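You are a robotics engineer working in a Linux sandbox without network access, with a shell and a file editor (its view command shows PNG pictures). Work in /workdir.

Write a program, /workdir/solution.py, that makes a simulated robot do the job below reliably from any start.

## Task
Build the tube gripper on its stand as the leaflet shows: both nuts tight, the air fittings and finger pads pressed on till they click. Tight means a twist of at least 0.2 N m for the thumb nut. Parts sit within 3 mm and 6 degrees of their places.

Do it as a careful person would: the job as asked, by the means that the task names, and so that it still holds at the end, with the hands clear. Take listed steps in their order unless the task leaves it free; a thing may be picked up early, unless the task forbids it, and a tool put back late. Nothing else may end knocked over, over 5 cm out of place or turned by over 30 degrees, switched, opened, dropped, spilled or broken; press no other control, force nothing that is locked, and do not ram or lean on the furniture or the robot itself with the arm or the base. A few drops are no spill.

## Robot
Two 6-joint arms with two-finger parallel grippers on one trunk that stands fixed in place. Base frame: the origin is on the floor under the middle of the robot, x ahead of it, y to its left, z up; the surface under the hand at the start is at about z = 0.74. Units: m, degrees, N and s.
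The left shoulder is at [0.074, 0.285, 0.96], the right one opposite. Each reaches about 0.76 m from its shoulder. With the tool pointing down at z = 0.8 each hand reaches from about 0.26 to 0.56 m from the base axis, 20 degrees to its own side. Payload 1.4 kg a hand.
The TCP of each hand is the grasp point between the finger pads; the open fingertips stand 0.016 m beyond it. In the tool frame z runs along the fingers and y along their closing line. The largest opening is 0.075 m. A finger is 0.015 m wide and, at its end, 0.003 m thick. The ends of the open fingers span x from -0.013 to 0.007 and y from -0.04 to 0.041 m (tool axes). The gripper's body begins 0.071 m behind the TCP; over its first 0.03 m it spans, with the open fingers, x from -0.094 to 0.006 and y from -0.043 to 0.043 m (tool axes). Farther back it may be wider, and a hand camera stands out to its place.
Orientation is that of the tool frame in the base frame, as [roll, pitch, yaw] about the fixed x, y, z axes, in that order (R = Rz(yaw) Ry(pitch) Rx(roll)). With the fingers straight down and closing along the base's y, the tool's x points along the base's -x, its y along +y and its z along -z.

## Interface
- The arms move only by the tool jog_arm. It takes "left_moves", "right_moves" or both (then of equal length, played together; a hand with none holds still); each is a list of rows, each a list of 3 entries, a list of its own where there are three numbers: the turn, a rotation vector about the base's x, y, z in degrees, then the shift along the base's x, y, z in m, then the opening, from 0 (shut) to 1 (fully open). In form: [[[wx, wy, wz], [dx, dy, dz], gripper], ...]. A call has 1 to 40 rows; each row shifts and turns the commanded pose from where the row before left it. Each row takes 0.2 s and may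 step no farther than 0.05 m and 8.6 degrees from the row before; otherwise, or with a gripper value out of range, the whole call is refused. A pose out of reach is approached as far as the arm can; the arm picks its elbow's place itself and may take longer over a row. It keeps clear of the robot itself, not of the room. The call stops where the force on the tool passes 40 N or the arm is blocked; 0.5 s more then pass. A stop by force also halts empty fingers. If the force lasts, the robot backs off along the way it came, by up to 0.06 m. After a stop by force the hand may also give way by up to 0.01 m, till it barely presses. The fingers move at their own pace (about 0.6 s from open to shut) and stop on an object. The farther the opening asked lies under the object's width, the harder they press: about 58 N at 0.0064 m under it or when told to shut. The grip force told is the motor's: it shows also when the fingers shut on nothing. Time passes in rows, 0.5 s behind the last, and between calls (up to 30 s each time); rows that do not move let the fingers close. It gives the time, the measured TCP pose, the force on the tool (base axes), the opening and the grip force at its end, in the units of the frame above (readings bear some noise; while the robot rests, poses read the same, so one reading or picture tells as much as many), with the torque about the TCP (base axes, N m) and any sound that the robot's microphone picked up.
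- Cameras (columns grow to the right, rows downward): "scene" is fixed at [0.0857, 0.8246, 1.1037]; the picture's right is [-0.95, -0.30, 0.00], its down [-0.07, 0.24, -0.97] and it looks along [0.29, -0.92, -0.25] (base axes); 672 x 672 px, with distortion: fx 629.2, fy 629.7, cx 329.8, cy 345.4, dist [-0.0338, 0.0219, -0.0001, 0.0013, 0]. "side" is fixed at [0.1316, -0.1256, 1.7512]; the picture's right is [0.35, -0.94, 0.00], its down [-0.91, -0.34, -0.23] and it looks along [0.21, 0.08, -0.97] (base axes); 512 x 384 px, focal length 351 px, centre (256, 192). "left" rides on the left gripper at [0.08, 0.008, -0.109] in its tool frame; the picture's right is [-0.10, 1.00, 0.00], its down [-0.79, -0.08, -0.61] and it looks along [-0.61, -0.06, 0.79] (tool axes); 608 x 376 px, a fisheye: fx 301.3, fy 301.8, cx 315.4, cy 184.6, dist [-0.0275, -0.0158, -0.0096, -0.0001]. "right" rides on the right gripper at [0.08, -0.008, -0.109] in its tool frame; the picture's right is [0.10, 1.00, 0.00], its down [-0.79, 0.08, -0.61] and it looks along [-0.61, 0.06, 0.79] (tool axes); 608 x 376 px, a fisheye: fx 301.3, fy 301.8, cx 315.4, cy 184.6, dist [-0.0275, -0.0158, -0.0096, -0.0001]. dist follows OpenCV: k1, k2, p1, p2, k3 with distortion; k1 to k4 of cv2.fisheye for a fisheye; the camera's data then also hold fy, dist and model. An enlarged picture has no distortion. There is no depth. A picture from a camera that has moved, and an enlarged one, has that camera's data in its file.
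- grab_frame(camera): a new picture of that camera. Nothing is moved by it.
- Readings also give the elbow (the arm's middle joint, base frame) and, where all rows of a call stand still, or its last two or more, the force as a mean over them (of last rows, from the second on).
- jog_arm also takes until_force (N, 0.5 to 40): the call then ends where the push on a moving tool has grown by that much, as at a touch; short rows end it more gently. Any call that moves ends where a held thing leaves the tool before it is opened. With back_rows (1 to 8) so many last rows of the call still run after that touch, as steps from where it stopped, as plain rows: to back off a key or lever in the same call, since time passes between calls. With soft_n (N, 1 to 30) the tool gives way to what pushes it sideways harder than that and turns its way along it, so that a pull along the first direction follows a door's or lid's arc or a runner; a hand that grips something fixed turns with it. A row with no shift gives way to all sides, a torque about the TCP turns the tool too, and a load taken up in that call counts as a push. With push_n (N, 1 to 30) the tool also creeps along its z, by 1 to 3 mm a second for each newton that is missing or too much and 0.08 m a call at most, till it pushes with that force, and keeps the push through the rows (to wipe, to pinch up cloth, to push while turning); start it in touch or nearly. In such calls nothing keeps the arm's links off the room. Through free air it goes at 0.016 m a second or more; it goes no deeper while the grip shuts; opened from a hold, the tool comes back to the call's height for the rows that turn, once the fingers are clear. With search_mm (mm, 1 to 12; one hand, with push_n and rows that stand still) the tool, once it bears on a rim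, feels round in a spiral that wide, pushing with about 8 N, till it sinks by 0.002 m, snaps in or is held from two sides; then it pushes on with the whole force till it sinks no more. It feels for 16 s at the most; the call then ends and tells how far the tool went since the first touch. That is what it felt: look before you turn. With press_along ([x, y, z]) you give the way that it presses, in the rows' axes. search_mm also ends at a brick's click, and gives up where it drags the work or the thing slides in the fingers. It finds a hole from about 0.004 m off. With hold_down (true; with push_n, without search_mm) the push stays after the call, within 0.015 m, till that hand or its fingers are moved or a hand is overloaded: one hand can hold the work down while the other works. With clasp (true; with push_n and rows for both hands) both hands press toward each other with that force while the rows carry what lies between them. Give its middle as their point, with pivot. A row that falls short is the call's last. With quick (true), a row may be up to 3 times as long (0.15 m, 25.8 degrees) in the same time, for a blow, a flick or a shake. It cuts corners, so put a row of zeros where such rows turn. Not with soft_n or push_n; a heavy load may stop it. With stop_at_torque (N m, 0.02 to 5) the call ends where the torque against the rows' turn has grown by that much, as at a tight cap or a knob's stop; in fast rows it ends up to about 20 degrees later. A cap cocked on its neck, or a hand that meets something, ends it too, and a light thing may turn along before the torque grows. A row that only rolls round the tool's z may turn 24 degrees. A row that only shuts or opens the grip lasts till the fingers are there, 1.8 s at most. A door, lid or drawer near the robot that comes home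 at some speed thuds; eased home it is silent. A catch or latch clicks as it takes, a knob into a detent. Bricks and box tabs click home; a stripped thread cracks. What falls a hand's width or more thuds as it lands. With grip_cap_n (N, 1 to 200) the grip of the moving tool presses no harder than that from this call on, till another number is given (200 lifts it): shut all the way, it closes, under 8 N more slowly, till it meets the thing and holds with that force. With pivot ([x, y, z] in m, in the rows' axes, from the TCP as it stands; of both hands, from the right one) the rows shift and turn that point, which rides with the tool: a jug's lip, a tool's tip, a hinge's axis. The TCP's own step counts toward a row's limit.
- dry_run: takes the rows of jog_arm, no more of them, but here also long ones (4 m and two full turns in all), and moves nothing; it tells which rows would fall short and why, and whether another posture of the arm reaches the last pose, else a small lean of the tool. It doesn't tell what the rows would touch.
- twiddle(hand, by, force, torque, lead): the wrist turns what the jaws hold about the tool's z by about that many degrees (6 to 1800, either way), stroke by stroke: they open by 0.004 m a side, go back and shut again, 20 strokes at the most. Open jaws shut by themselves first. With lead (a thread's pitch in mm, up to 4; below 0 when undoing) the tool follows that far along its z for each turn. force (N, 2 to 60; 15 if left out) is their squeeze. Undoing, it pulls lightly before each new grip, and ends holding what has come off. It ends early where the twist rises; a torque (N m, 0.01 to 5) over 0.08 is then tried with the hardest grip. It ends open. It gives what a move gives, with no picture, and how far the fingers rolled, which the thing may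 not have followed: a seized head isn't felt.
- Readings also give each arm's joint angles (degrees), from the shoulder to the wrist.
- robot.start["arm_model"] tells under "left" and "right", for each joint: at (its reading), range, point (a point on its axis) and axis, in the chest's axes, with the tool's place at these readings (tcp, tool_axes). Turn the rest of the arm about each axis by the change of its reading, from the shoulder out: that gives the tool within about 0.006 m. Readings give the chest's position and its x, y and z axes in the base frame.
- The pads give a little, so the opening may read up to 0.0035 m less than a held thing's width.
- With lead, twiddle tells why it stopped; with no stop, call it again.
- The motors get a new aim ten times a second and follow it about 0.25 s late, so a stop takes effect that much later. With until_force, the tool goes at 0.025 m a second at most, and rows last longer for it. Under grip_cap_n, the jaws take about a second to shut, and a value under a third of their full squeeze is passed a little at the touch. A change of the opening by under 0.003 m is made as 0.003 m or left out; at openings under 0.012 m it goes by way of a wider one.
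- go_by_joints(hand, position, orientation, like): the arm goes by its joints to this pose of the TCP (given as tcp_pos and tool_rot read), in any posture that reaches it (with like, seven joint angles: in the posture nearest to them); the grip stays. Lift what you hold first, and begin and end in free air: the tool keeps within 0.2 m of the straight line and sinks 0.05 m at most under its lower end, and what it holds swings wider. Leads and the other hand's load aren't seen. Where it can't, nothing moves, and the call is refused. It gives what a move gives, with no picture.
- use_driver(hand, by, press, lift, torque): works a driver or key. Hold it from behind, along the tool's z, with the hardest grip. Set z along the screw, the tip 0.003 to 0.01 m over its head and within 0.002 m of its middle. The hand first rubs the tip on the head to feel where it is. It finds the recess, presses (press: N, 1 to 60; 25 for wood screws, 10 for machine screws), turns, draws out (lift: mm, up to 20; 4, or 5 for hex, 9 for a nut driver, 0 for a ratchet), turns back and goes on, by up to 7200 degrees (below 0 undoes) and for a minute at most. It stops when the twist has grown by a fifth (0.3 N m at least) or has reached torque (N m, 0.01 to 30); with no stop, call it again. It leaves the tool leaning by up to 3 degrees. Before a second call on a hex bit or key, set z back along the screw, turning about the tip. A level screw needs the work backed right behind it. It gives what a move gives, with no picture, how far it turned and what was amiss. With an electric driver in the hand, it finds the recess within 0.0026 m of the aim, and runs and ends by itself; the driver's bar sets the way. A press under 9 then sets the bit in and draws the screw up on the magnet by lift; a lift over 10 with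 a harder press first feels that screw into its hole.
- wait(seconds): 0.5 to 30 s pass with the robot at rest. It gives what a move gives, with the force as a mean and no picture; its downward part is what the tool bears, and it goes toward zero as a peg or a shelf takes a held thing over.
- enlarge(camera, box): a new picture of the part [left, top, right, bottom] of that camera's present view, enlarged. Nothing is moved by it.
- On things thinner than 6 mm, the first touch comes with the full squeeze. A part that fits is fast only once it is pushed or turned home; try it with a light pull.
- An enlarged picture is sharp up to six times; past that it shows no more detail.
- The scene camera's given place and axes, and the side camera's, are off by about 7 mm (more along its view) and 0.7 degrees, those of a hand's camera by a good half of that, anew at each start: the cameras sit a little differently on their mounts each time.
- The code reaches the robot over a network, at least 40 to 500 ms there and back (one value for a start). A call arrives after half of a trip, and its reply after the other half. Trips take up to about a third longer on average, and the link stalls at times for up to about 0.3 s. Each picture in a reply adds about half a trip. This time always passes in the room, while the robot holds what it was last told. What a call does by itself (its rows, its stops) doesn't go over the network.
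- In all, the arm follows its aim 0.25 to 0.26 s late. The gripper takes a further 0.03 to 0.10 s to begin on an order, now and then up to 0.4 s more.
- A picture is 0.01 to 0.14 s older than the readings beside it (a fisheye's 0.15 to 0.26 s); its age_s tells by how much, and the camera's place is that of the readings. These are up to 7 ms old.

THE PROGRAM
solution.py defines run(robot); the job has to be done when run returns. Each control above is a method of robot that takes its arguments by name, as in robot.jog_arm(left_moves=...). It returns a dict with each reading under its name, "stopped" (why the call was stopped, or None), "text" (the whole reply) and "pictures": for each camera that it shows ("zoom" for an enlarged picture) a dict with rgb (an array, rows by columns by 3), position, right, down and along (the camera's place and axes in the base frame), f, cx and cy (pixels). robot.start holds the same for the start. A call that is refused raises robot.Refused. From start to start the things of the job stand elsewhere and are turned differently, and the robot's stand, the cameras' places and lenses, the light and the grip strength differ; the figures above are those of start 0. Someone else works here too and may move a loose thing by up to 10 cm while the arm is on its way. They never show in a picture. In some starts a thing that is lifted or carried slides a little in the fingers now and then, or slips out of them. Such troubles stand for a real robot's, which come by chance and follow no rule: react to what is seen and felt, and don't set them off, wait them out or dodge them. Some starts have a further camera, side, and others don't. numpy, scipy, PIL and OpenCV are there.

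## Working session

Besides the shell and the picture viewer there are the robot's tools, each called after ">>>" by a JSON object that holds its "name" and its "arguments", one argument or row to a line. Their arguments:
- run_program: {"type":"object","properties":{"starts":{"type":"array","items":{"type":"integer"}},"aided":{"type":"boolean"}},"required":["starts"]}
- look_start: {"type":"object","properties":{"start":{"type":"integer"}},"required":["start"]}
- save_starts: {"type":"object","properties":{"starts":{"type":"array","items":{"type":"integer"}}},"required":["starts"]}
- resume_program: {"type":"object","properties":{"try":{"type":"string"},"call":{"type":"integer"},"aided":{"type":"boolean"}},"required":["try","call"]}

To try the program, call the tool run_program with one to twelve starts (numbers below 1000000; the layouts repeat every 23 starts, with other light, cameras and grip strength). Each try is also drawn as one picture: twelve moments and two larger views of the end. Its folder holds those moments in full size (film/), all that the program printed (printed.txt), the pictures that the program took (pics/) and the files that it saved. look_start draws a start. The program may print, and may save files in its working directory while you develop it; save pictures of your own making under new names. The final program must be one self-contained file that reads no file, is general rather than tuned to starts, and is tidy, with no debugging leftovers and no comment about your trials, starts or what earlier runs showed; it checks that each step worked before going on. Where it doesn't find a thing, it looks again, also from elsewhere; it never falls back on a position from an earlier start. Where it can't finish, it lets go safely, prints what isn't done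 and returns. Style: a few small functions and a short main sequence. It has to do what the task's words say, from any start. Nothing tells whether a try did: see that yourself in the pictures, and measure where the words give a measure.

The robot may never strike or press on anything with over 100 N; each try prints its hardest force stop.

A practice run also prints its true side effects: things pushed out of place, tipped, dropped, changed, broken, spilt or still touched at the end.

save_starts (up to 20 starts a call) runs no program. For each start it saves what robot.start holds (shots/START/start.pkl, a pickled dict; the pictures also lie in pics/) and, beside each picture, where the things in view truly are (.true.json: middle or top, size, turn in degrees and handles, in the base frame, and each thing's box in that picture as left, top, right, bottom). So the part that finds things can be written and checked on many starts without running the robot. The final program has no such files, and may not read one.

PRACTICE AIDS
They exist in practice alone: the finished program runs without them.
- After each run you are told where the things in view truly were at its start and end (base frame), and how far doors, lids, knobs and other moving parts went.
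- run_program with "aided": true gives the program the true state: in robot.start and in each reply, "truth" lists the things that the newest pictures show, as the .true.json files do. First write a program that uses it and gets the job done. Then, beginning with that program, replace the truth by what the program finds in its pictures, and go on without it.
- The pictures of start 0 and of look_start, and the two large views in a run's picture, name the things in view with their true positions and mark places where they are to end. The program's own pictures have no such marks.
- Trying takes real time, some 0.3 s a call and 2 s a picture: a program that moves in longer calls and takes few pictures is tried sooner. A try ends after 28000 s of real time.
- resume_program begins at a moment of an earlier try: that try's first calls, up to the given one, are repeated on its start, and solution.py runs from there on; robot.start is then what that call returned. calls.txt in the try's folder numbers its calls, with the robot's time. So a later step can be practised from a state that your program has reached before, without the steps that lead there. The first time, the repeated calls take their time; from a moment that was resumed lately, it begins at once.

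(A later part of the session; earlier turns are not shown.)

```bash
cd /workdir; wc -l src/*; cat src/l_haul.py src/m_main.py
```

```text
   134 src/a_math.py
    82 src/b_shape.py
   103 src/c_parts.py
   188 src/d_vision.py
   139 src/e_find.py
   124 src/f_arm.py
   120 src/g_space.py
   339 src/h_look.py
   132 src/i_plan.py
   207 src/j_hand.py
   240 src/k_fit.py
   113 src/l_haul.py
    32 src/m_main.py
  1953 total
# ---------------------------------------------------------------- bringing the stand within reach

def awkwardness(bench, T):
    """For poses of the stand: how far its seats lie beyond the reach of a hand that points down."""
    seats = place(T, np.array([step.seat[:3, 3] for step in STEPS]))
    far = np.min([norm((seats - arm.base)[..., :2], axis=-1) for arm in bench.arms], 0)
    return (((far - 475).clip(0) / 25) ** 2).mean(-1) + (far.max(-1) - 475).clip(0) / 25


def trail(T, side, bearing, lengths):
    """The stand's poses as one stud is pulled along a bearing; the other end follows like a trailer."""
    skew = np.radians(heading(side * T[:3, 0]) - bearing)
    skew = np.degrees(2 * np.arctan(np.tan(skew / 2) * np.exp(-lengths / 142)))
    return (at(*(T @ at(62 * side))[:2, 3], BOARD + 31) @ spin(Z, bearing) @ at(lengths)
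            @ spin(Z, skew + 90 - 90 * side) @ at(-62 * side))


def in_the_way(bench, poses):
    swept = [planes for T in poses for planes in SHAPES["stand"].planes_at(T)[:1]]
    return [thing for thing in bench.parts()
            if outside(swept, place(thing.T, thing.shape.edges[::5, :3]) * [1, 1, 0] + (BOARD + 10) * Z).min() < 16]


def plan_haul(bench):
    """The best pull: its cost, the stud, the bearing and the stand's poses on the way."""
    stand, fixed = bench.one("stand"), Relief(bench.without(bench.one("stand"), *bench.parts()))
    rim, lengths, options = SHAPES["stand"].edges[:, :3], np.arange(0, 201, 10), []
    rim = rim[rim[:, 2] < -27][::3]
    for side, bearing in itertools.product(BOTH, range(100, 261, 10)):
        poses = trail(stand.T, side, bearing, lengths)
        stud, skew = (stand.T @ at(62 * side))[:3, 3], angle(side * stand.T[:3, 0], spin(Z, bearing)[:3, 0])
        if skew > 150 or all(norm(stud - arm.base) > 700 or abs((heading(arm.base - stud) - bearing + 180) % 360 - 180) > 40
                             for arm in bench.arms):
            continue
        clear = [fixed.height(place(T, rim), min(12, 2 * i)).max() < BOARD + 1 for i, T in enumerate(poses)]
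        rear, front = (fixed.height(place(poses, rect(10, 100, 0, x * side, -10))).min(1) >= BOARD - 1 for x in (-80, 90))
        costs = awkwardness(bench, poses) + lengths / 300 + max(0, skew - 125) / 50
        for i in np.flatnonzero(np.cumprod(rear & np.r_[True, clear[1:]]) * front * (lengths >= 40))[::2]:
            options.append((costs[i] + 0.25 * len(in_the_way(bench, poses[:i + 1])), side, bearing, poses[:i + 1]))
    return min(options, key=by_first, default=(np.inf, 0, 0, ()))


def haul_grip(bench, side, bearing, poses):
    """The arm and the grip on a stud with which a pull strains the soft joints least."""
    relief, way, options = bench.relief(), spin(Z, bearing)[:3, 0], []
    studs = place(np.array([bench.one("stand").T, poses[-1]]), np.array([[62 * side, 0, 25]]))[:, 0]
    forces = [22 * unit(0.5 * way + T[:3, 0] * (way @ T[:3, 0])) + 17 * Z for T in poses[[0, -1]]]
    for arm, yaw, lean in itertools.product(bench.arms, range(-90, 91, 15), range(20, 71, 10)):
        T = at(*studs.T) @ downward(yaw, lean) @ at(z=-6)
        q = arm.reach(np.array([*T, at(z=35) @ T[0]]))
        if leeway(q).min() > 6 and relief.clears(T[:1], 22, 4)[0]:
            give = np.array([arm.strain(*each, 0) for each in zip(q, studs, forces)])
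            if leeway(q[:2] + give).min() > 0:
                options.append((norm(give / [8, 5, 8, 12, 12, 12]), arm, T[0]))
    if not options:
        raise Trouble("no hand gets at the stand")
    return min(options, key=by_first)[1:]


def haul(bench, side, bearing, poses):
    """Pulls the stand by a stud, taking some weight off that end, just hard enough to keep it sliding."""
    stand, way, length = bench.one("stand"), spin(Z, bearing)[:3, 0], 10 * (len(poses) - 1)
    arm, T = haul_grip(bench, side, bearing, poses)
    grip = inv(stand.T) @ T
    approach(bench, arm, T, 35, 22)
    fit_stand(bench, arm.shoot(stand.middle(), 100))
    T = stand.T @ grip
    arm.settle(at(z=18) @ T, 1.5)
    arm.settle(T, 1, 2)
    arm.drive(0)
    pull, moved, steps = 13 * way, np.zeros(3), []
    while moved @ way < length - 6 and arm.width > 3 and (len(steps) < 16 or sum(steps[-16:]) > 8):
        with contextlib.suppress(Stopped):
            arm.drive(arm.command(arm.reach(at(*way * (moved @ way + 12)) @ T), pull + (5 + 0.58 * norm(pull)) * Z), pace=12)
        steps.append((arm.under_load() - T)[:3, 3] @ way - moved @ way)
        moved = (arm.under_load() - T)[:3, 3] * [1, 1, 0]
        pull = pull + way * np.clip(8 - steps[-1], -8, 5) * 0.35 + 0.12 * (way * (moved @ way) - moved)
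        pull *= min(1, 24 / norm(pull))
    stand.T = trail(stand.T, side, heading(moved), norm(moved))
    with contextlib.suppress(Stopped):
        arm.drive(arm.command(arm.reach(at(*moved) @ T)), pace=12)
    release(bench, arm, 22)


def clear_round(bench):
    """Moves the parts that would be hard to get at once the stand is built on."""
    for thing in bench.parts():
        tower = Thing("stand", bench.one("stand").T)
        tower.shape = built(max(count for count, step in enumerate(STEPS) if step.kind == thing.kind))
        now, later = (hardship(bench, thing, thing.T[None], more)[0] for more in ([], [tower]))
        if later > max(9, now + 3):
            set_aside(bench, thing, [tower])


def bring_near(bench):
    """Slides the stand, with its way cleared first, till the hands can work on it from above."""
    for _ in range(8):
        try:
            if bench.astray:
                refind_stand(bench)
            retrieve(bench)
            now = awkwardness(bench, bench.one("stand").T)
            cost, side, bearing, poses = plan_haul(bench) if now > 2.5 else (np.inf, 0, 0, ())
            if cost > now:
                return clear_round(bench)
            for thing in in_the_way(bench, poses):
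                set_aside(bench, thing, [Thing("stand", T) for T in poses[::2]])
            bench.sought, bench.astray = None, True
            haul(bench, side, bearing, poses)
        except Trouble as trouble:
            recover(bench, trouble)


# ---------------------------------------------------------------- the job

def stow(bench):
    """Lets go safely and takes both hands out of the way."""
    recover(bench)
    for arm in bench.arms:
        with contextlib.suppress(Trouble):
            bench.swing(arm, arm.rest)


def persist(bench, action, *details):
    """Does something that may need up to three tries."""
    for _ in range(2):
        try:
            return action(bench, *details)
        except Trouble as trouble:
            recover(bench, trouble)
    return action(bench, *details)


def run(robot):
    bench = Bench(robot)
    try:
        persist(bench, calibrate)
        persist(bench, take_stock)
        bring_near(bench)
        for step in STEPS:
            install(bench, step)
        print("The gripper is built.")
    except (Trouble, robot.Refused) as trouble:
        print(f"Stopped: {trouble}. Not fitted: " + ", ".join(step.kind for step in STEPS[bench.done:]))
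    stow(bench)
```

```bash
cd /workdir; cat src/f_arm.py src/g_space.py
```

```text
# ---------------------------------------------------------------- the arms

class Arm:
    """One arm: what it reads, what it was last told, what it holds, and the corrections found by calibration."""

    def __init__(self, robot, side):
        self.robot, self.side, self.sign = robot, side, 1 if side == "left" else -1
        self.base, self.rest = np.array([60, 300 * self.sign, 960]), np.array([50 * self.sign, -12, 108, 72, 0, 0])
        self.offset, self.footing, self.board_colour = np.zeros(6), np.eye(4), np.array([130, 120, 95])
        self.load, self.hold, self.clarity, self.source = None, None, 0, None
        self.opening, self.adrift, self.clicks, self.mishaps = 75, False, 0, []
        self.read(robot.start)
        self.relax()
        self.told, picture = self.tool(self.q), robot.start["pictures"][side]
        axes = Rotation.from_matrix(np.c_[picture["right"], picture["down"], picture["along"]])
        self.mount = inv(self.tool(self.q)) @ pose(axes.as_rotvec(degrees=True), 1000 * np.array(picture["position"]))

    def read(self, reply):
        turn = Rotation.from_euler("xyz", reply[self.side + "_tool_rot"], degrees=True).as_rotvec(degrees=True)
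        self.q = joints(self.base, pose(turn, 1000 * np.array(reply[self.side + "_tcp_pos"])))
        self.width = 1000 * reply[self.side + "_width"]
        self.clicks += any(sound in str(reply.get("heard")) for sound in ("snap", "click"))
        if self.load:
            self.load.T = self.tool(self.q) @ self.hold
        return reply

    def holds(self):
        return self.load and self.width > self.source.width - 4.5

    def relax(self):
        """Makes the pose that the arm has got to the one that it is meant to have."""
        self.goal, self.bias = self.q, np.zeros(6)

    def tool(self, q):
        return self.footing @ frames(self.base, q + self.offset)[-1]

    def reach(self, T):
        return joints(self.base, inv(self.footing) @ T) - self.offset

    def strain(self, q, point, force, twist):
        """How far the soft joints give to a force at a point and a twist."""
        chain = self.footing @ np.array(frames(self.base, q + self.offset))
        axes = (chain[:6, :3, :3] @ AXES[..., None])[..., 0]
        return (axes * (np.cross(point - chain[:6, :3, 3], force) + twist)).sum(1) / STIFFNESS

    def command(self, q, force=(0, 0, 0), twist=(0, 0, 0)):
        """What the joints must be told so that at q they carry the load and exert a force and a twist with it."""
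        point = self.load.middle(self.tool(q) @ self.hold) if self.load else self.tool(q)[:3, 3]
        force = force + Z * (KINDS[self.load.kind].weight if self.load else 0)
        return np.clip(q + self.bias + self.strain(q, point, force, twist), LOW + [0, 0, 14, 0, 0, 0], HIGH)

    def under_load(self):
        """The tool's pose while it pushes on something: the links bend a little beyond what the joints read."""
        return self.tool(self.q - 0.08 * (joints(self.base, self.told) - self.command(self.q)))

    def anchor(self):
        """In free air, makes sure again of what the joints are told."""
        reply = self.read(self.robot.wait(seconds=0.5))
        self.told, self.adrift = frames(self.base, self.q)[-1], False
        position, turn, angles = (reply[self.side + name] for name in ("_tcp_pos", "_tool_rot", "_joint angles"))
        with contextlib.suppress(self.robot.Refused):
            self.read(self.robot.go_by_joints(hand=self.side, position=position, orientation=turn, like=angles))

    def row(self, q):
        """The row that leads on to a command. It is rounded here as the robot would, so that no error adds up."""
        T = frames(self.base, q)[-1]
        turn = Rotation.from_matrix(T[:3, :3] @ self.told[:3, :3].T).as_rotvec(degrees=True).round(2)
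        shift = ((T - self.told)[:3, 3] / 1000).round(4)
        self.told = pose(turn, self.told[:3, 3] + 1000 * shift) @ at(*-self.told[:3, 3]) @ self.told
        return [turn.tolist(), shift.tolist(), self.opening / 75]

    def drive(self, *commands, pace=40, quick=False):
        """Runs through commands: joint angles, at pace mm a row, or an opening. Gives the last reply."""
        if any(np.isnan(command).any() for command in commands):
            raise Trouble(f"a pose is beyond the {self.side} arm's reach")
        rows, last = [], joints(self.base, self.told)
        for command in commands:
            if np.ndim(command) == 0:
                self.opening = min(command, 75)
                rows.append([[0, 0, 0], [0, 0, 0], self.opening / 75])
            else:
                poses = frames(self.base, np.linspace(last, command, 11))[-1]
                turn, shift = 10 * norm(gap(poses[:-1], poses[1:]).reshape(-1, 2, 3), axis=2).max(0)
                count = 1 + int(max(turn / (16 if quick else 8.3), shift / pace))
                rows += map(self.row, np.linspace(last, command, count + 1)[1:])
                last = command
        for i in range(0, len(rows), 40):
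            reply = self.read(self.robot.jog_arm(**{self.side + "_moves": rows[i:i + 40]}, quick=quick))
            if reply["stopped"] or "out of reach" in reply["text"]:
                self.told, self.adrift = frames(self.base, self.q)[-1], True
                self.relax()
                raise Stopped(f"the {self.side} arm stopped: {reply['stopped'] or 'out of reach'}")
        return reply

    def glide(self, T, pace=20, force=(0, 0, 0)):
        """Moves the tool straight to a pose."""
        start = self.tool(self.goal)
        way = gap(start, T)
        shares = np.linspace(0, 1, 2 + int(norm(way[3:]) / pace))[1:, None]
        path = self.reach(start @ nudge(shares * way))
        commands = [self.command(q, share * force) for q, share in zip(path, shares)]
        if not np.isnan(path).any():
            self.goal = path[-1]
        return self.drive(*commands, pace=max(pace, 12))

    def settle(self, T, within, tries=3, pace=20):
        """Moves to a pose in free air and works off what friction and sag leave."""
        self.glide(T, pace)
        for _ in range(tries):
            if norm((T - self.tool(self.q))[:3, 3] * [1, 1, 0.5]) < within:
                break
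            self.bias = np.clip(self.bias + 0.6 * (self.goal - self.q), -3, 3)
            self.drive(self.command(self.goal))

    def shoot(self, point, radius):
        """A view of the ball round a point, taken at rest."""
        self.read(self.robot.wait(seconds=0.5))
        seen = place(inv(self.tool(self.q) @ self.mount), point[None])[0]
        u, v = np.clip([315, 185] + 297 * np.radians(angle(seen, Z)) * unit(seen[:2]), 40, [568, 336])
        half = np.clip(297 * np.arctan(radius / norm(seen)), 40, min(150, u, 608 - u))
        box = [int(u - half), int(v - min(half, v, 376 - v)), int(u + half), int(v + min(half, v, 376 - v))]
        return View(self.robot.enlarge(camera=self.side, box=box)["pictures"]["zoom"], self)


# ---------------------------------------------------------------- free space

def cells(points):
    """The rows and columns of the 2 mm grid that covers the table."""
    return (points[..., 0] * 0.5 + 50.5).astype(int).clip(0, 549), (points[..., 1] * 0.5 + 400.5).astype(int).clip(0, 799)


@functools.cache
def hand_points(width):
    """Points on the hand: closely spaced ones near the fingertips, and coarser ones on the rest."""
    solids = hand(width).solids
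    shapes = Shape(solids[:4], step=3.5), Shape(solids[4:], step=9)
    return [np.float32(np.vstack([shape.corners, shape.edges[:, :3], shape.faces[:, :3]])) for shape in shapes]


class Relief:
    """The height of whatever is topmost, all over the table."""

    def __init__(self, things, least=TABLE):
        self.maps = {0: np.full((550, 800), least, np.float32)}
        for thing in things:
            for (corners, _), planes in zip(thing.shape.solids, thing.planes()):
                rows, columns = cells(place(thing.T, corners))
                window = np.s_[rows.min():rows.max() + 1, columns.min():columns.max() + 1]
                ground = 2.0 * np.moveaxis(np.mgrid[window], 0, -1) - [100, 800]
                slope = planes[:, 2] + 1e-9
                levels = -(ground @ planes[:, :2].T + planes[:, 3]) / slope
                top, bottom = levels[..., slope > 0].min(-1), levels[..., slope < 0].max(-1)
                self.maps[0][window] = np.maximum(self.maps[0][window], np.where(top > bottom, top, 0))

    def height(self, points, margin=0):
        """The greatest height within the margin of each point; the least one for a margin below zero."""
        if margin not in self.maps:
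            disc = cv2.getStructuringElement(cv2.MORPH_ELLIPSE, (abs(margin) | 1,) * 2)
            self.maps[margin] = (cv2.dilate if margin > 0 else cv2.erode)(self.maps[0], disc)
        return self.maps[margin][cells(points)]

    def headroom(self, T, points, margin=0):
        """For each pose, how far the points could sink."""
        parts = (place(np.float32(T[i:i + 100]), np.float32(points)) for i in range(0, len(T), 100))
        return np.concatenate([[]] + [(part[..., 2] - self.height(part, margin)).min(1) for part in parts])

    def clears(self, T, width, margin, above=0):
        """For each tool pose, whether the hand keeps that margin sideways and that height above things."""
        tips, rest = hand_points(round(width))
        free = np.ones(len(T), bool)
        for points, more in ((tips[:32], 0), (rest[::8], 4), (tips, 0), (rest, 4)):
            free[free] = self.headroom(T[free], points, margin + more) > above + more
        return free


def free(arm, relief, T, margin, *widths):
    """For each tool pose, whether the load and the hand, at any opening between the widths, keep the margin."""
    least, most = (end(widths or [arm.width]) for end in (min, max))
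    fine = np.all([relief.clears(T, width, margin, margin) for width in (*np.arange(least, most - 4, 14), most)], 0)
    return fine & (relief.headroom(T @ arm.hold, arm.load.shape.edges[::3, :3], margin) > margin) if arm.load else fine


def route(arm, relief, goal, width):
    """Joint poses that lead to the goal, with the arm raised at the shoulder or the elbow as far as need be."""
    def clear(start, end, margin):
        poses = arm.tool(np.linspace(start, end, 3 + int(abs(end - start).max() / 3)))
        return free(arm, relief, poses, margin, width) * 1

    lifts = np.array([[0, 5, 11, 0, 19, 30, 0], [0, 0, 0, 14, 0, 0, 32]]).T @ -np.eye(6)[1:3]
    ways = [[lift for lift in lifts if not lift.any() or leeway(q + lift) >= min(0, leeway(q))
             and np.diff(clear(q, q + lift, 0)).min() >= 0] for q in (arm.goal, goal)]
    for margin, (first, last) in itertools.product((16, 8, 2), sorted(itertools.product(*ways), key=norm)):
        if clear(arm.goal + first, goal + last, margin).all():
            return [q + lift for q, lift in ((arm.goal, first), (goal, last)) if lift.any()] + [goal]
    raise Trouble(f"the {arm.side} arm has no free way")


class Bench:
    """The two arms, the things that are known to be on the table, and how many steps are done."""

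    def __init__(self, robot):
        self.arms = [Arm(robot, side) for side in ("left", "right")]
        self.things, self.done, self.failures = [Thing("robot", np.eye(4))], 0, 0
        self.astray, self.touched = False, False
        self.unknown, self.sought, self.phantoms, self.dice = TALLEST, None, [], np.random.default_rng(0)

    def all(self, kind):
        return [thing for thing in self.things if thing.kind == kind]

    def one(self, kind):
        return self.all(kind)[0]

    def parts(self):
        return [thing for thing in self.things if thing.kind in HOLDS]

    def without(self, *things):
        return [thing for thing in self.things if thing not in things]

    def relief(self, *without):
        """The relief of all that is not in a hand, and no lower than what may stand about unseen."""
        return Relief(self.without(*without, *(arm.load for arm in self.arms)), self.unknown)

    def lacks(self, kind):
        return len(self.all(kind)) < sum(step.kind == kind for step in STEPS[self.done:])

    def travel(self, arm, goal, opening=None):
        """Takes an arm to a joint pose in free air, with the other one out of its way."""
        for other in self.arms:
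            if other is not arm and abs(other.goal - other.rest).max() > 5:
                self.swing(other, other.rest)
        self.swing(arm, goal, opening)

    def swing(self, arm, goal, opening=None):
        if np.isnan(goal).any():
            raise Trouble(f"a pose is beyond the {arm.side} arm's reach")
        if arm.adrift:
            arm.anchor()
        relief, change = self.relief(), [] if opening in (None, arm.opening) else [opening]
        early = bool(change and free(arm, relief, arm.tool(arm.q)[None], 4, arm.width, opening)[0])
        stops, arm.bias = route(arm, relief, goal, opening if early else arm.width), np.zeros(6)
        arm.drive(*change * early, *map(arm.command, stops), *change * (not early), pace=30 if arm.load else 45)
        arm.goal = goal
```

```bash
cd /workdir; cat src/a_math.py src/e_find.py src/c_parts.py
```

```text
"""Builds the tube gripper on its stand. Lengths are in mm, angles in degrees, forces in N."""
import collections
import contextlib
import copy
import functools
import itertools
import operator

import cv2
import numpy as np
from numpy.linalg import inv, norm, solve
from scipy.spatial import ConvexHull
from scipy.spatial.transform import Rotation

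X, Y, Z = np.eye(3)
TABLE, BOARD, TALLEST = 740, 750, 870
by_first, by_merit = operator.itemgetter(0), operator.attrgetter("merit")


class Trouble(Exception):
    """A step that did not work out."""


class Stopped(Trouble):
    """A move that the robot ended early."""


# ---------------------------------------------------------------- poses

def pose(turn=(0, 0, 0), shift=(0, 0, 0)):
    """4x4 poses from rotation vectors and shifts; either may be an array of them."""
    w, shift = np.broadcast_arrays(np.radians(turn), shift)
    angle = norm(w, axis=-1)[..., None, None] + 1e-12
    k = np.cross(np.eye(3), w[..., None, :]) / angle
    T = np.zeros(w.shape[:-1] + (4, 4))
    T[..., :3, :3] = np.eye(3) + np.sin(angle) * k + (1 - np.cos(angle)) * k @ k
    T[..., :3, 3], T[..., 3, 3] = shift, 1
    return T


def spin(axis, angle):
    return pose(np.multiply.outer(angle, axis))


def at(x=0, y=0, z=0):
    return pose(shift=np.stack(np.broadcast_arrays(x, y, z), -1))


def about(point, T):
    """The same turn, about another point."""
    return at(*point) @ T @ at(*-point)


def nudge(step):
    """The pose of a 6-vector: turn, then shift."""
    return pose(step[..., :3], step[..., 3:])


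def gap(A, B):
    """The 6-vector that leads from pose A to pose B, in the axes of A."""
    D = inv(A) @ B
    return np.concatenate([Rotation.from_matrix(D[..., :3, :3]).as_rotvec(degrees=True), D[..., :3, 3]], -1)


def place(T, points):
    return points @ np.swapaxes(T[..., :3, :3], -1, -2) + T[..., None, :3, 3]


def unit(v):
    return v / (norm(v, axis=-1, keepdims=True) + 1e-12)


def angle(a, b):
    return np.degrees(np.arccos(np.clip((unit(a) * unit(b)).sum(-1), -1, 1)))


def heading(v):
    return np.degrees(np.arctan2(v[..., 1], v[..., 0]))


def facing(axis):
    """The least turn that brings z onto the axis."""
    return pose(unit(np.cross(Z, axis) + 1e-9 * X) * angle(Z, axis)[..., None])


def downward(yaw, pitch=0, roll=0):
    """The tool pointing down, leaning by pitch towards the heading yaw, with its camera behind it."""
    return spin(Z, yaw) @ spin(X, roll) @ spin(Y, 180 - np.asarray(pitch))


def lifted(T, height):
    """Tool poses raised by a height in the plane of the fingers, which so slide past what lies between them."""
    closing = T[..., :3, 1]
    up = Z - closing * closing[..., 2:].clip(-0.7, 0.7)
    return pose(shift=np.asarray(height)[..., None] * up / up[..., 2:]) @ T


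# ---------------------------------------------------------------- kinematics

AXES = np.array([Z, Y, Y, Y, X, Z])
LINKS = at(*np.array([[20, 0, 0], [0, 0, 264], [-60, 0, 245], [0, 0, 73.9], [0, 0, 0], [44.1, 0, 166.5]]).T)
LOW, HIGH = np.array([[-148, -88, 2, -88, -88, -118], [148, 118, 175, 88, 88, 118]])
STIFFNESS = np.radians([80e3, 80e3, 80e3, 10e3, 10e3, 10e3])


def frames(base, q):
    """The frames of the six joints, before each one turns, and last that of the tool."""
    chain = [at(*base)]
    for i, axis in enumerate(AXES):
        chain.append(chain[-1] @ spin(axis, q[..., i]) @ LINKS[i])
    return chain


def joints(base, T):
    """The joint angles for tool poses; not a number where the arm is too short."""
    wrist = T[..., :3, :] @ [-44.1, 0, -166.5, 1] - base
    yaw = heading(wrist)
    R = spin(Z, -yaw) @ T
    pitch, side = np.arctan2(R[..., 0, 2], R[..., 2, 2]) % (2 * np.pi), np.arcsin(-R[..., 1, 2].clip(-1, 1))
    roll = heading((spin(X, -np.degrees(side)) @ spin(Y, -np.degrees(pitch)) @ R)[..., 0])
    r, z = norm(wrist[..., :2], axis=-1) - 20 - 73.9 * np.sin(pitch), wrist[..., 2] - 73.9 * np.cos(pitch)
    upper, fore = 264, np.hypot(60, 245)
    cosine = (r * r + z * z - upper ** 2 - fore ** 2) / (2 * upper * fore)
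    bend = np.arccos(np.where(abs(cosine) < 1, cosine, np.nan))
    shoulder = np.arctan2(r, z) - np.arctan2(fore * np.sin(bend), upper + fore * np.cos(bend))
    elbow = bend + np.arctan2(60, 245)
    return np.stack([yaw, *np.degrees([shoulder, elbow, pitch - shoulder - elbow, side]), roll], -1)


def leeway(q):
    """Degrees to the nearest joint limit; those to the stretched elbow are worth less."""
    return np.nan_to_num(np.minimum(np.minimum(q - LOW, HIGH - q).min(-1), 0.5 * (q[..., 2] - 23)), nan=-99)


# ---------------------------------------------------------------- finding things

Kind = collections.namedtuple("Kind", "colour size support rests spins weight")
UPRIGHT, INVERTED, ON_FACE, ON_SIDE = (0, 0, 0), (0, 180, 0), (0, 90, 0), (90, 0, 0)
FITTING_RESTS = ((ON_FACE, 360), ((0, 103, 0), 360), (INVERTED, 1))

# The colour that gives a part away and the size of that patch, the edge support that a true match reaches, the
# ways it may rest (a tilt, and the range of headings that differ), how often it repeats round z, and its weight.
KINDS = {
    "stand": Kind(YELLOW, 50, 0.45, ((UPRIGHT, 360),), 1, 0),
    "body": Kind(ANY, 70, 0.45, ((UPRIGHT, 360), ((44, 0, 0), 360), ((-51, 0, 0), 360)), 1, 5),
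    "spacer": Kind(BLUE, 70, 0.5, ((UPRIGHT, 360),), 1, 2.5),
    "red fitting": Kind(RED, 13, 0.4, FITTING_RESTS, 24, 0),
    "blue fitting": Kind(BLUE, 13, 0.4, FITTING_RESTS, 24, 0),
    "pad": Kind(ORANGE, 18, 0.4, ((UPRIGHT, 180), (INVERTED, 180), (ON_FACE, 360), (ON_SIDE, 360)), 2, 0),
    "nut": Kind(GOLD, 20, 0.4, ((UPRIGHT, 1), (INVERTED, 1), *(((0, t, 0), 360) for t in (25, 50, 70, 90))), 24, 0),
    "sensor": Kind(YELLOW, 8, 0.45, ((UPRIGHT, 180), (ON_FACE, 360), (ON_SIDE, 360)), 2, 0),
    "finger": Kind(BLACK, 18, 0.5, ((UPRIGHT, 180), (ON_FACE, 180), (ON_SIDE, 180)), 2, 0),
    "dowel": Kind(ANY, 8, 0.45, ((UPRIGHT, 1), (ON_FACE, 180)), 24, 0),
}


class Thing:
    def __init__(self, kind, T):
        self.kind, self.T, self.shape = kind, T, SHAPES[kind]

    def middle(self, T=None):
        return place(self.T if T is None else T, self.shape.middle[None])[0]

    def planes(self):
        return self.shape.planes_at(self.T)


def planes_of(things):
    return [planes for thing in things for planes in thing.planes()]


def blockers_of(view, things, point, radius):
    """The solids of those things that may stand between the view and a ball round the point."""
    near = []
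    for thing in things:
        way, offset = unit(view.eye - point), thing.middle() - point
        if norm(offset - way * max(0, offset @ way)) < radius + thing.shape.radius:
            near.append(thing)
    return planes_of(near)


@functools.cache
def rests(kind):
    """For each way in which a thing may lie, its poses by heading: touching z = 0, with its middle on the z axis."""
    shape, step = SHAPES[kind], 8 if SHAPES[kind].radius > 50 else 15
    ways = [spin(Z, np.arange(0, span, step)) @ pose(tilt) @ at(*-shape.middle) for tilt, span in KINDS[kind].rests]
    return [at(z=-place(turns, shape.corners)[..., 2].min(1)) @ turns for turns in ways]


def alike(shape, A, B):
    """Whether two poses are turned the same, but for the shape's symmetry."""
    a, b = ((shape.corners - shape.middle) @ T[:3, :3].T for T in (A, B))
    return norm(a[:, None] - b, axis=2).min(1).max() < 0.18 * shape.radius


def ends(kind, T):
    """A pose and, for a pad, whose ends differ only by the hole, the same turned end for end."""
    return [T] + [T @ about(SHAPES[kind].middle, spin(Y, 180))] * (kind == "pad")


def free_pixels(view, things):
    """The half-size picture's pixels that neither the hand nor known things, nor the board's rim, account for."""
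    mask = np.ones(np.array(view.rgb.shape[:2]) // 2, np.uint8)
    pieces = [place(view.tool, corners) for corners, _ in hand(round(view.width)).solids[:-3]]
    for thing in things:
        solids = [place(thing.T, corners) for corners, _ in thing.shape.solids]
        pieces += solids[1:] if thing.kind == "board" else solids
    for corners in pieces:
        if ((corners - view.eye) @ view.camera[:3, 2] > 5).all():
            cv2.fillConvexPoly(mask, cv2.convexHull(np.int32(view.pixels(corners) / 2)), 0)
    return cv2.erode(mask, np.ones((5, 5), np.uint8))


def seeds(view, kind, things):
    """Pixels near which something unaccounted for might be of this kind, each with its strength."""
    maps = view.maps(2)[:, 40:-40, 40:-40] / np.float32(255)
    colour, size = KINDS[kind][:2]
    edges = maps[8:] * free_pixels(view, things)
    size *= view.zoom(view.points(np.array([view.rgb.shape[1::-1]]) / 2, BOARD)[0]) / 2
    if colour == ANY:
        blurred = np.array([cv2.GaussianBlur(layer, (0, 0), size / 2) for layer in edges])
        cue = 6 * np.sqrt(blurred[:4] * blurred[4:]).max(0)
    else:
        cue = cv2.GaussianBlur(maps[colour] * free_pixels(view, things), (0, 0), size / 2.5)
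    peaks = (cue == cv2.dilate(cue, np.ones((int(size) | 1,) * 2, np.uint8))) & (cue > 0.13)
    return [(cue[v, u], np.array([u, v]) * 2 + 0.5) for v, u in np.argwhere(peaks)]


def telling(kind):
    """The middle of the faces whose colour gives a kind away."""
    faces, colour = SHAPES[kind].faces, KINDS[kind].colour
    return faces[(faces[:, 6] == colour) | (colour == ANY), :3].mean(0)


def identify(view, kind, pixel, floor, blockers):
    """The fits of a kind, in the ways it may rest on the floor, that best explain the view round a pixel."""
    shape, guesses = SHAPES[kind], []
    reach, grain = max(0.5 * KINDS[kind].size + 6, shape.radius - 45), min(2.5, 0.4 + shape.radius / 40)
    for turns in rests(kind):
        anchors = place(turns, telling(kind)[None])[:, 0]
        poses = at(*(view.points(pixel[None], floor + anchors[0, 2]) - anchors).T) @ turns
        guesses += sorted((slide(view, shape, T, reach, blockers, grain) for T in poses), key=lambda pair: -pair[0])[:4]
    if shape.radius > 50:
        guesses = [slide(view, shape, T @ spin(Z, turn), 12, blockers, 1.5) for _, T in guesses for turn in (-6, -2, 2, 6)]
    guesses = sorted(guesses, key=by_first)[:-13:-1]
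    fits = [refine(view, shape, T, T, spread(6, 5), blockers) for match, T in guesses if match > 0.8 * guesses[0][0]]
    return sorted(fits, key=lambda fit: -fit.merit)


def plausible(kind, fit, stricter=0):
    return fit.support > KINDS[kind].support + stricter and fit.colour > 0.35


def find_board(views, blockers):
    """The board's pose, from where the views show its colour rather than the table's, and then from its edges."""
    grid = np.stack(np.meshgrid(np.arange(4, 600, 6.0), np.arange(4, 600, 6.0)), -1).reshape(-1, 2)
    points = np.vstack([view.points(grid, BOARD) for view in views])
    red, blue, light = np.hstack([tones(view.sample(grid[None])[0], view.arm.board_colour) for view in views])
    vote = ((abs(blue) < 0.06) * 1.0 - (abs(blue - 0.15) < 0.06)) * (abs(red + 0.04) < 0.09) * (light > -0.5)
    best, bins = (-np.inf, None), [np.arange(-1000, 1000, 5)] * 2
    for yaw in np.arange(-105, -75):
        x, y, _ = place(spin(Z, -yaw), points).T
        cells = np.histogram2d(x, y, bins, weights=vote)[0] / (np.histogram2d(x, y, bins)[0] + 0.1)
        _, score, _, (j, i) = cv2.minMaxLoc(cv2.blur(cells, (65, 121)))
        best = max(best, (score, spin(Z, yaw) @ at(5 * i - 997.5, 5 * j - 997.5, BOARD)), key=by_first)
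    T, cov = best[1], spread([0.1, 0.1, 1.5], [6, 6, 0.5])
    for reaches, view in itertools.product(((12, 8, 5), (5, 3, 2)), views):
        fit = refine(view, SHAPES["board"], T, T, cov + spread([0.01, 0.01, 0.1], [0.7, 0.7, 0.1]), blockers, reaches)
        if fit.support > 0.4:
            T, cov = fit.T, fit.cov
    return at(*T[:2, 3], BOARD) @ spin(Z, heading(T[:3, 0]))


# ---------------------------------------------------------------- the kit and the hand

ANY, GREY, BLACK, YELLOW, GOLD, ORANGE, RED, BLUE = range(8)
BOTH = (-1, 1)


def finger_pieces(width, sections):
    """Both fingers as convex pieces; a section gives z, the back edge, the inner face's relief and the thickness."""
    cuts = [[(x, width / 2 + relief + y, z) for x in (back, 6) for y in (0, thick)]
            for z, back, relief, thick in sections]
    return [(np.array(a + b) * [1, side, 1], BLACK) for a, b in zip(cuts, cuts[1:]) for side in BOTH]


FINGER = ((16, -6.7, 0, 2.85), (-10.65, -29, 0.65, 6.9), (-30, -47.3, 2.1, 13.5), (-56, -90, 3, 22), (-74, -94, 3, 22))


@functools.cache
def hand(width):
    """The gripper in the tool frame: fingers, rail, motor, and last the camera's stalk and the camera."""
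    body = (slab(104, 88, -92, -70, -42), rod(62, -200, -92, -44, 0, 8), slab(90, 24, -135, -119, 32),
            place(at(80, 0, -109) @ spin(Y, -37.6), slab(28, 44, -28, 0)))
    return Shape(finger_pieces(width, FINGER) + [(piece, BLACK) for piece in body], step=5)


def fingertips(width):
    shape = Shape(finger_pieces(width, FINGER[:3]), step=0.8)
    shape.edges = shape.edges[(abs(shape.edges[:, 5]) > 0.3) | (shape.edges[:, 2] > 15.9)]
    return shape


def fitting(colour):
    stem = np.vstack([ring(3.6, 0), rod(5.9, 1.8, 12)])
    return Shape([(stem, GOLD), (rod(14.4, 12, 18), GOLD), (rod(13.7, 18, 37.6), colour)], [(ring(4.9, 37.7), ANY)], 0.8)


def body():
    solids = [(slab(152, 40, 0, 6.8), GREY), (slab(45.2, 29.6, 6.8, 62), GREY), (slab(59.6, 15.5, 62, 68), GREY),
              (slab(57.8, 26, 26, 54, 0, 28), BLACK), (slab(58, 38, 32, 48, 0, -34), GREY)]
    marks = []
    for side, colour in zip(BOTH, (RED, BLUE)):
        solids += [(slab(17.6, 19.6, 68, 76, 18 * side), GREY), (slab(6, 10, 76, 119, 18 * side), GREY)]
        marks += [(ring(7.1, 6.8, 62 * side), ANY), (ring(9.3, 6.8, 36 * side, 11), ANY),
                  (rect(10.8, 8.6, 54, 16 * side, 31.2), BLACK), (ring(20.8, 48, 16 * side, -40), colour),
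                  (ring(6.3, 48, 16 * side, -40), ANY)]
    return Shape(solids, marks, 2)


def pad():
    ribs = [place(at(8 * side, y, 10) @ spin(Y, 90 * side), rect(16, 1.7, 0)) for side in BOTH for y in (-5, 5)]
    return Shape([(slab(16, 20, 0, 10), ORANGE), (slab(15.8, 19.8, 10, 19.8), ORANGE)],
                 [(outline, ORANGE) for outline in ribs + [rect(8.5, 12.6, 0)[::-1]]], 0.8)


# Each part's origin is the middle of its underside as it is fitted; the stand's lies on its block between the studs.
SHAPES = {
    "stand": Shape([(slab(188.9, 118.9, -27.6, -11.9, 0, -10.2), BLACK), (slab(152, 48, -11.9, 0), GREY)]
                   + [(rod(5.8, 0, 33.5, 62 * side, 0, 16), ANY) for side in BOTH],
                   [(rect(180.4, 14.3, -11.7, 0, -59.1), YELLOW)]
                   + [(ring(8.6, 0, 36 * side, 10.8), BLACK) for side in BOTH], 2.5),
    "dowel": Shape([(np.vstack([rod(8, 1.6, 30.4), rod(5.7, 0, 32)]), ANY)], step=0.8),
    "spacer": Shape([(slab(152, 44, 0.3, 12), BLUE)],
                    [(ring(size, z, x * side, y)[::way], ANY) for side in BOTH for z, way in ((12, 1), (0.3, -1))
                     for size, x, y in ((7.3, 62, 0), (9.5, 36, 11))], 2),
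    "body": body(),
    "nut": Shape([(rod(15, 0, 4.3), GOLD), (rod(25.5, 4.3, 16, corners=32), GOLD)],
                 [(ring(7.3, 16), ANY), (ring(7.3, 0)[::-1], ANY)], 0.8),
    "sensor": Shape([(slab(10, 8, 0, 36.8), YELLOW), (slab(9.85, 7.8, 36.8, 44), BLACK)], step=0.8),
    "red fitting": fitting(RED),
    "blue fitting": fitting(BLUE),
    "finger": Shape([(slab(16, 19.9, 0, 34), BLACK)],
                    [(rect(6.4, 10.4, 34), BLACK), (rect(6.4, 10.4, 0)[::-1], BLACK)], 0.8),
    "pad": pad(),
    "board": Shape([(slab(600, 320, -10, 0), ANY), (slab(165, 24, 0, 12.5, 202.5, 100), GREY),
                    (slab(80, 24, 0, 15, 157.5, 35), GREY)] + [(slab(8, 60, 0, 10, x, -55), GREY) for x in (-250, -160)],
                   [(ring(size, 12.5, x, 100), BLACK) for x, size in ((135, 9), (180, 7), (225, 9), (270, 7))], 4),
    "parcel": Shape([(slab(120, 112, -10, 65, 0, 4), ANY), (slab(95, 95, 65, 66, 0, -31), ANY)], step=3),
    "leaflet": Shape([(np.vstack([rect(480, 200, -10, 80, 365), rect(480, 20, 290, 80, 455)]), ANY)], step=50),
    "robot": Shape([(slab(250, 980, 800, 900, 40), ANY)]
                   + [(rod(130, 900, 1020, 60, 300 * side, 8), ANY) for side in BOTH], step=50),
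}

# The leaflet's steps: the part, its seat on the stand, the height above it at which it meets its hole or post, the
# height to which it slides under a light push, and that push.
Step = collections.namedtuple("Step", "kind seat entry proud push")
STEPS = ([Step("dowel", at(36 * side, 10.8, -12), 12, 0, 2) for side in BOTH]
         + [Step("spacer", at(), 33.5, 0, 2), Step("body", at(z=12), 21.5, 0, 2)]
         + [Step("nut", at(62 * side, 0, 18.8), 14.7, 6.5, 2) for side in BOTH]
         + [Step("sensor", at(16 * side, 31.2, 42), 24, 0, 2) for side in BOTH]
         + [Step("red fitting", at(-16, -40, 48), 12, 5.5, 7), Step("blue fitting", at(16, -40, 48), 12, 5.5, 7)]
         + [Step("finger", at(18 * side, 0, 88), 43, 0, 2) for side in BOTH]
         + [Step("pad", at(18 * side, 0, 122), 9, 1.5, 7) for side in BOTH])
CLICKING = ("red fitting", "blue fitting", "pad")
END_FOR_END = ("dowel", "spacer", "finger")


@functools.cache
def built(count):
    """The shape of the stand after that many steps."""
    members = [(SHAPES["stand"], np.eye(4))] + [(SHAPES[step.kind], step.seat) for step in STEPS[:count]]
    return Shape([(place(T, corners), colour) for shape, T in members for corners, colour in shape.solids],
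                 [(place(T, corners), colour) for shape, T in members for corners, colour in shape.marks], 1.5)
```

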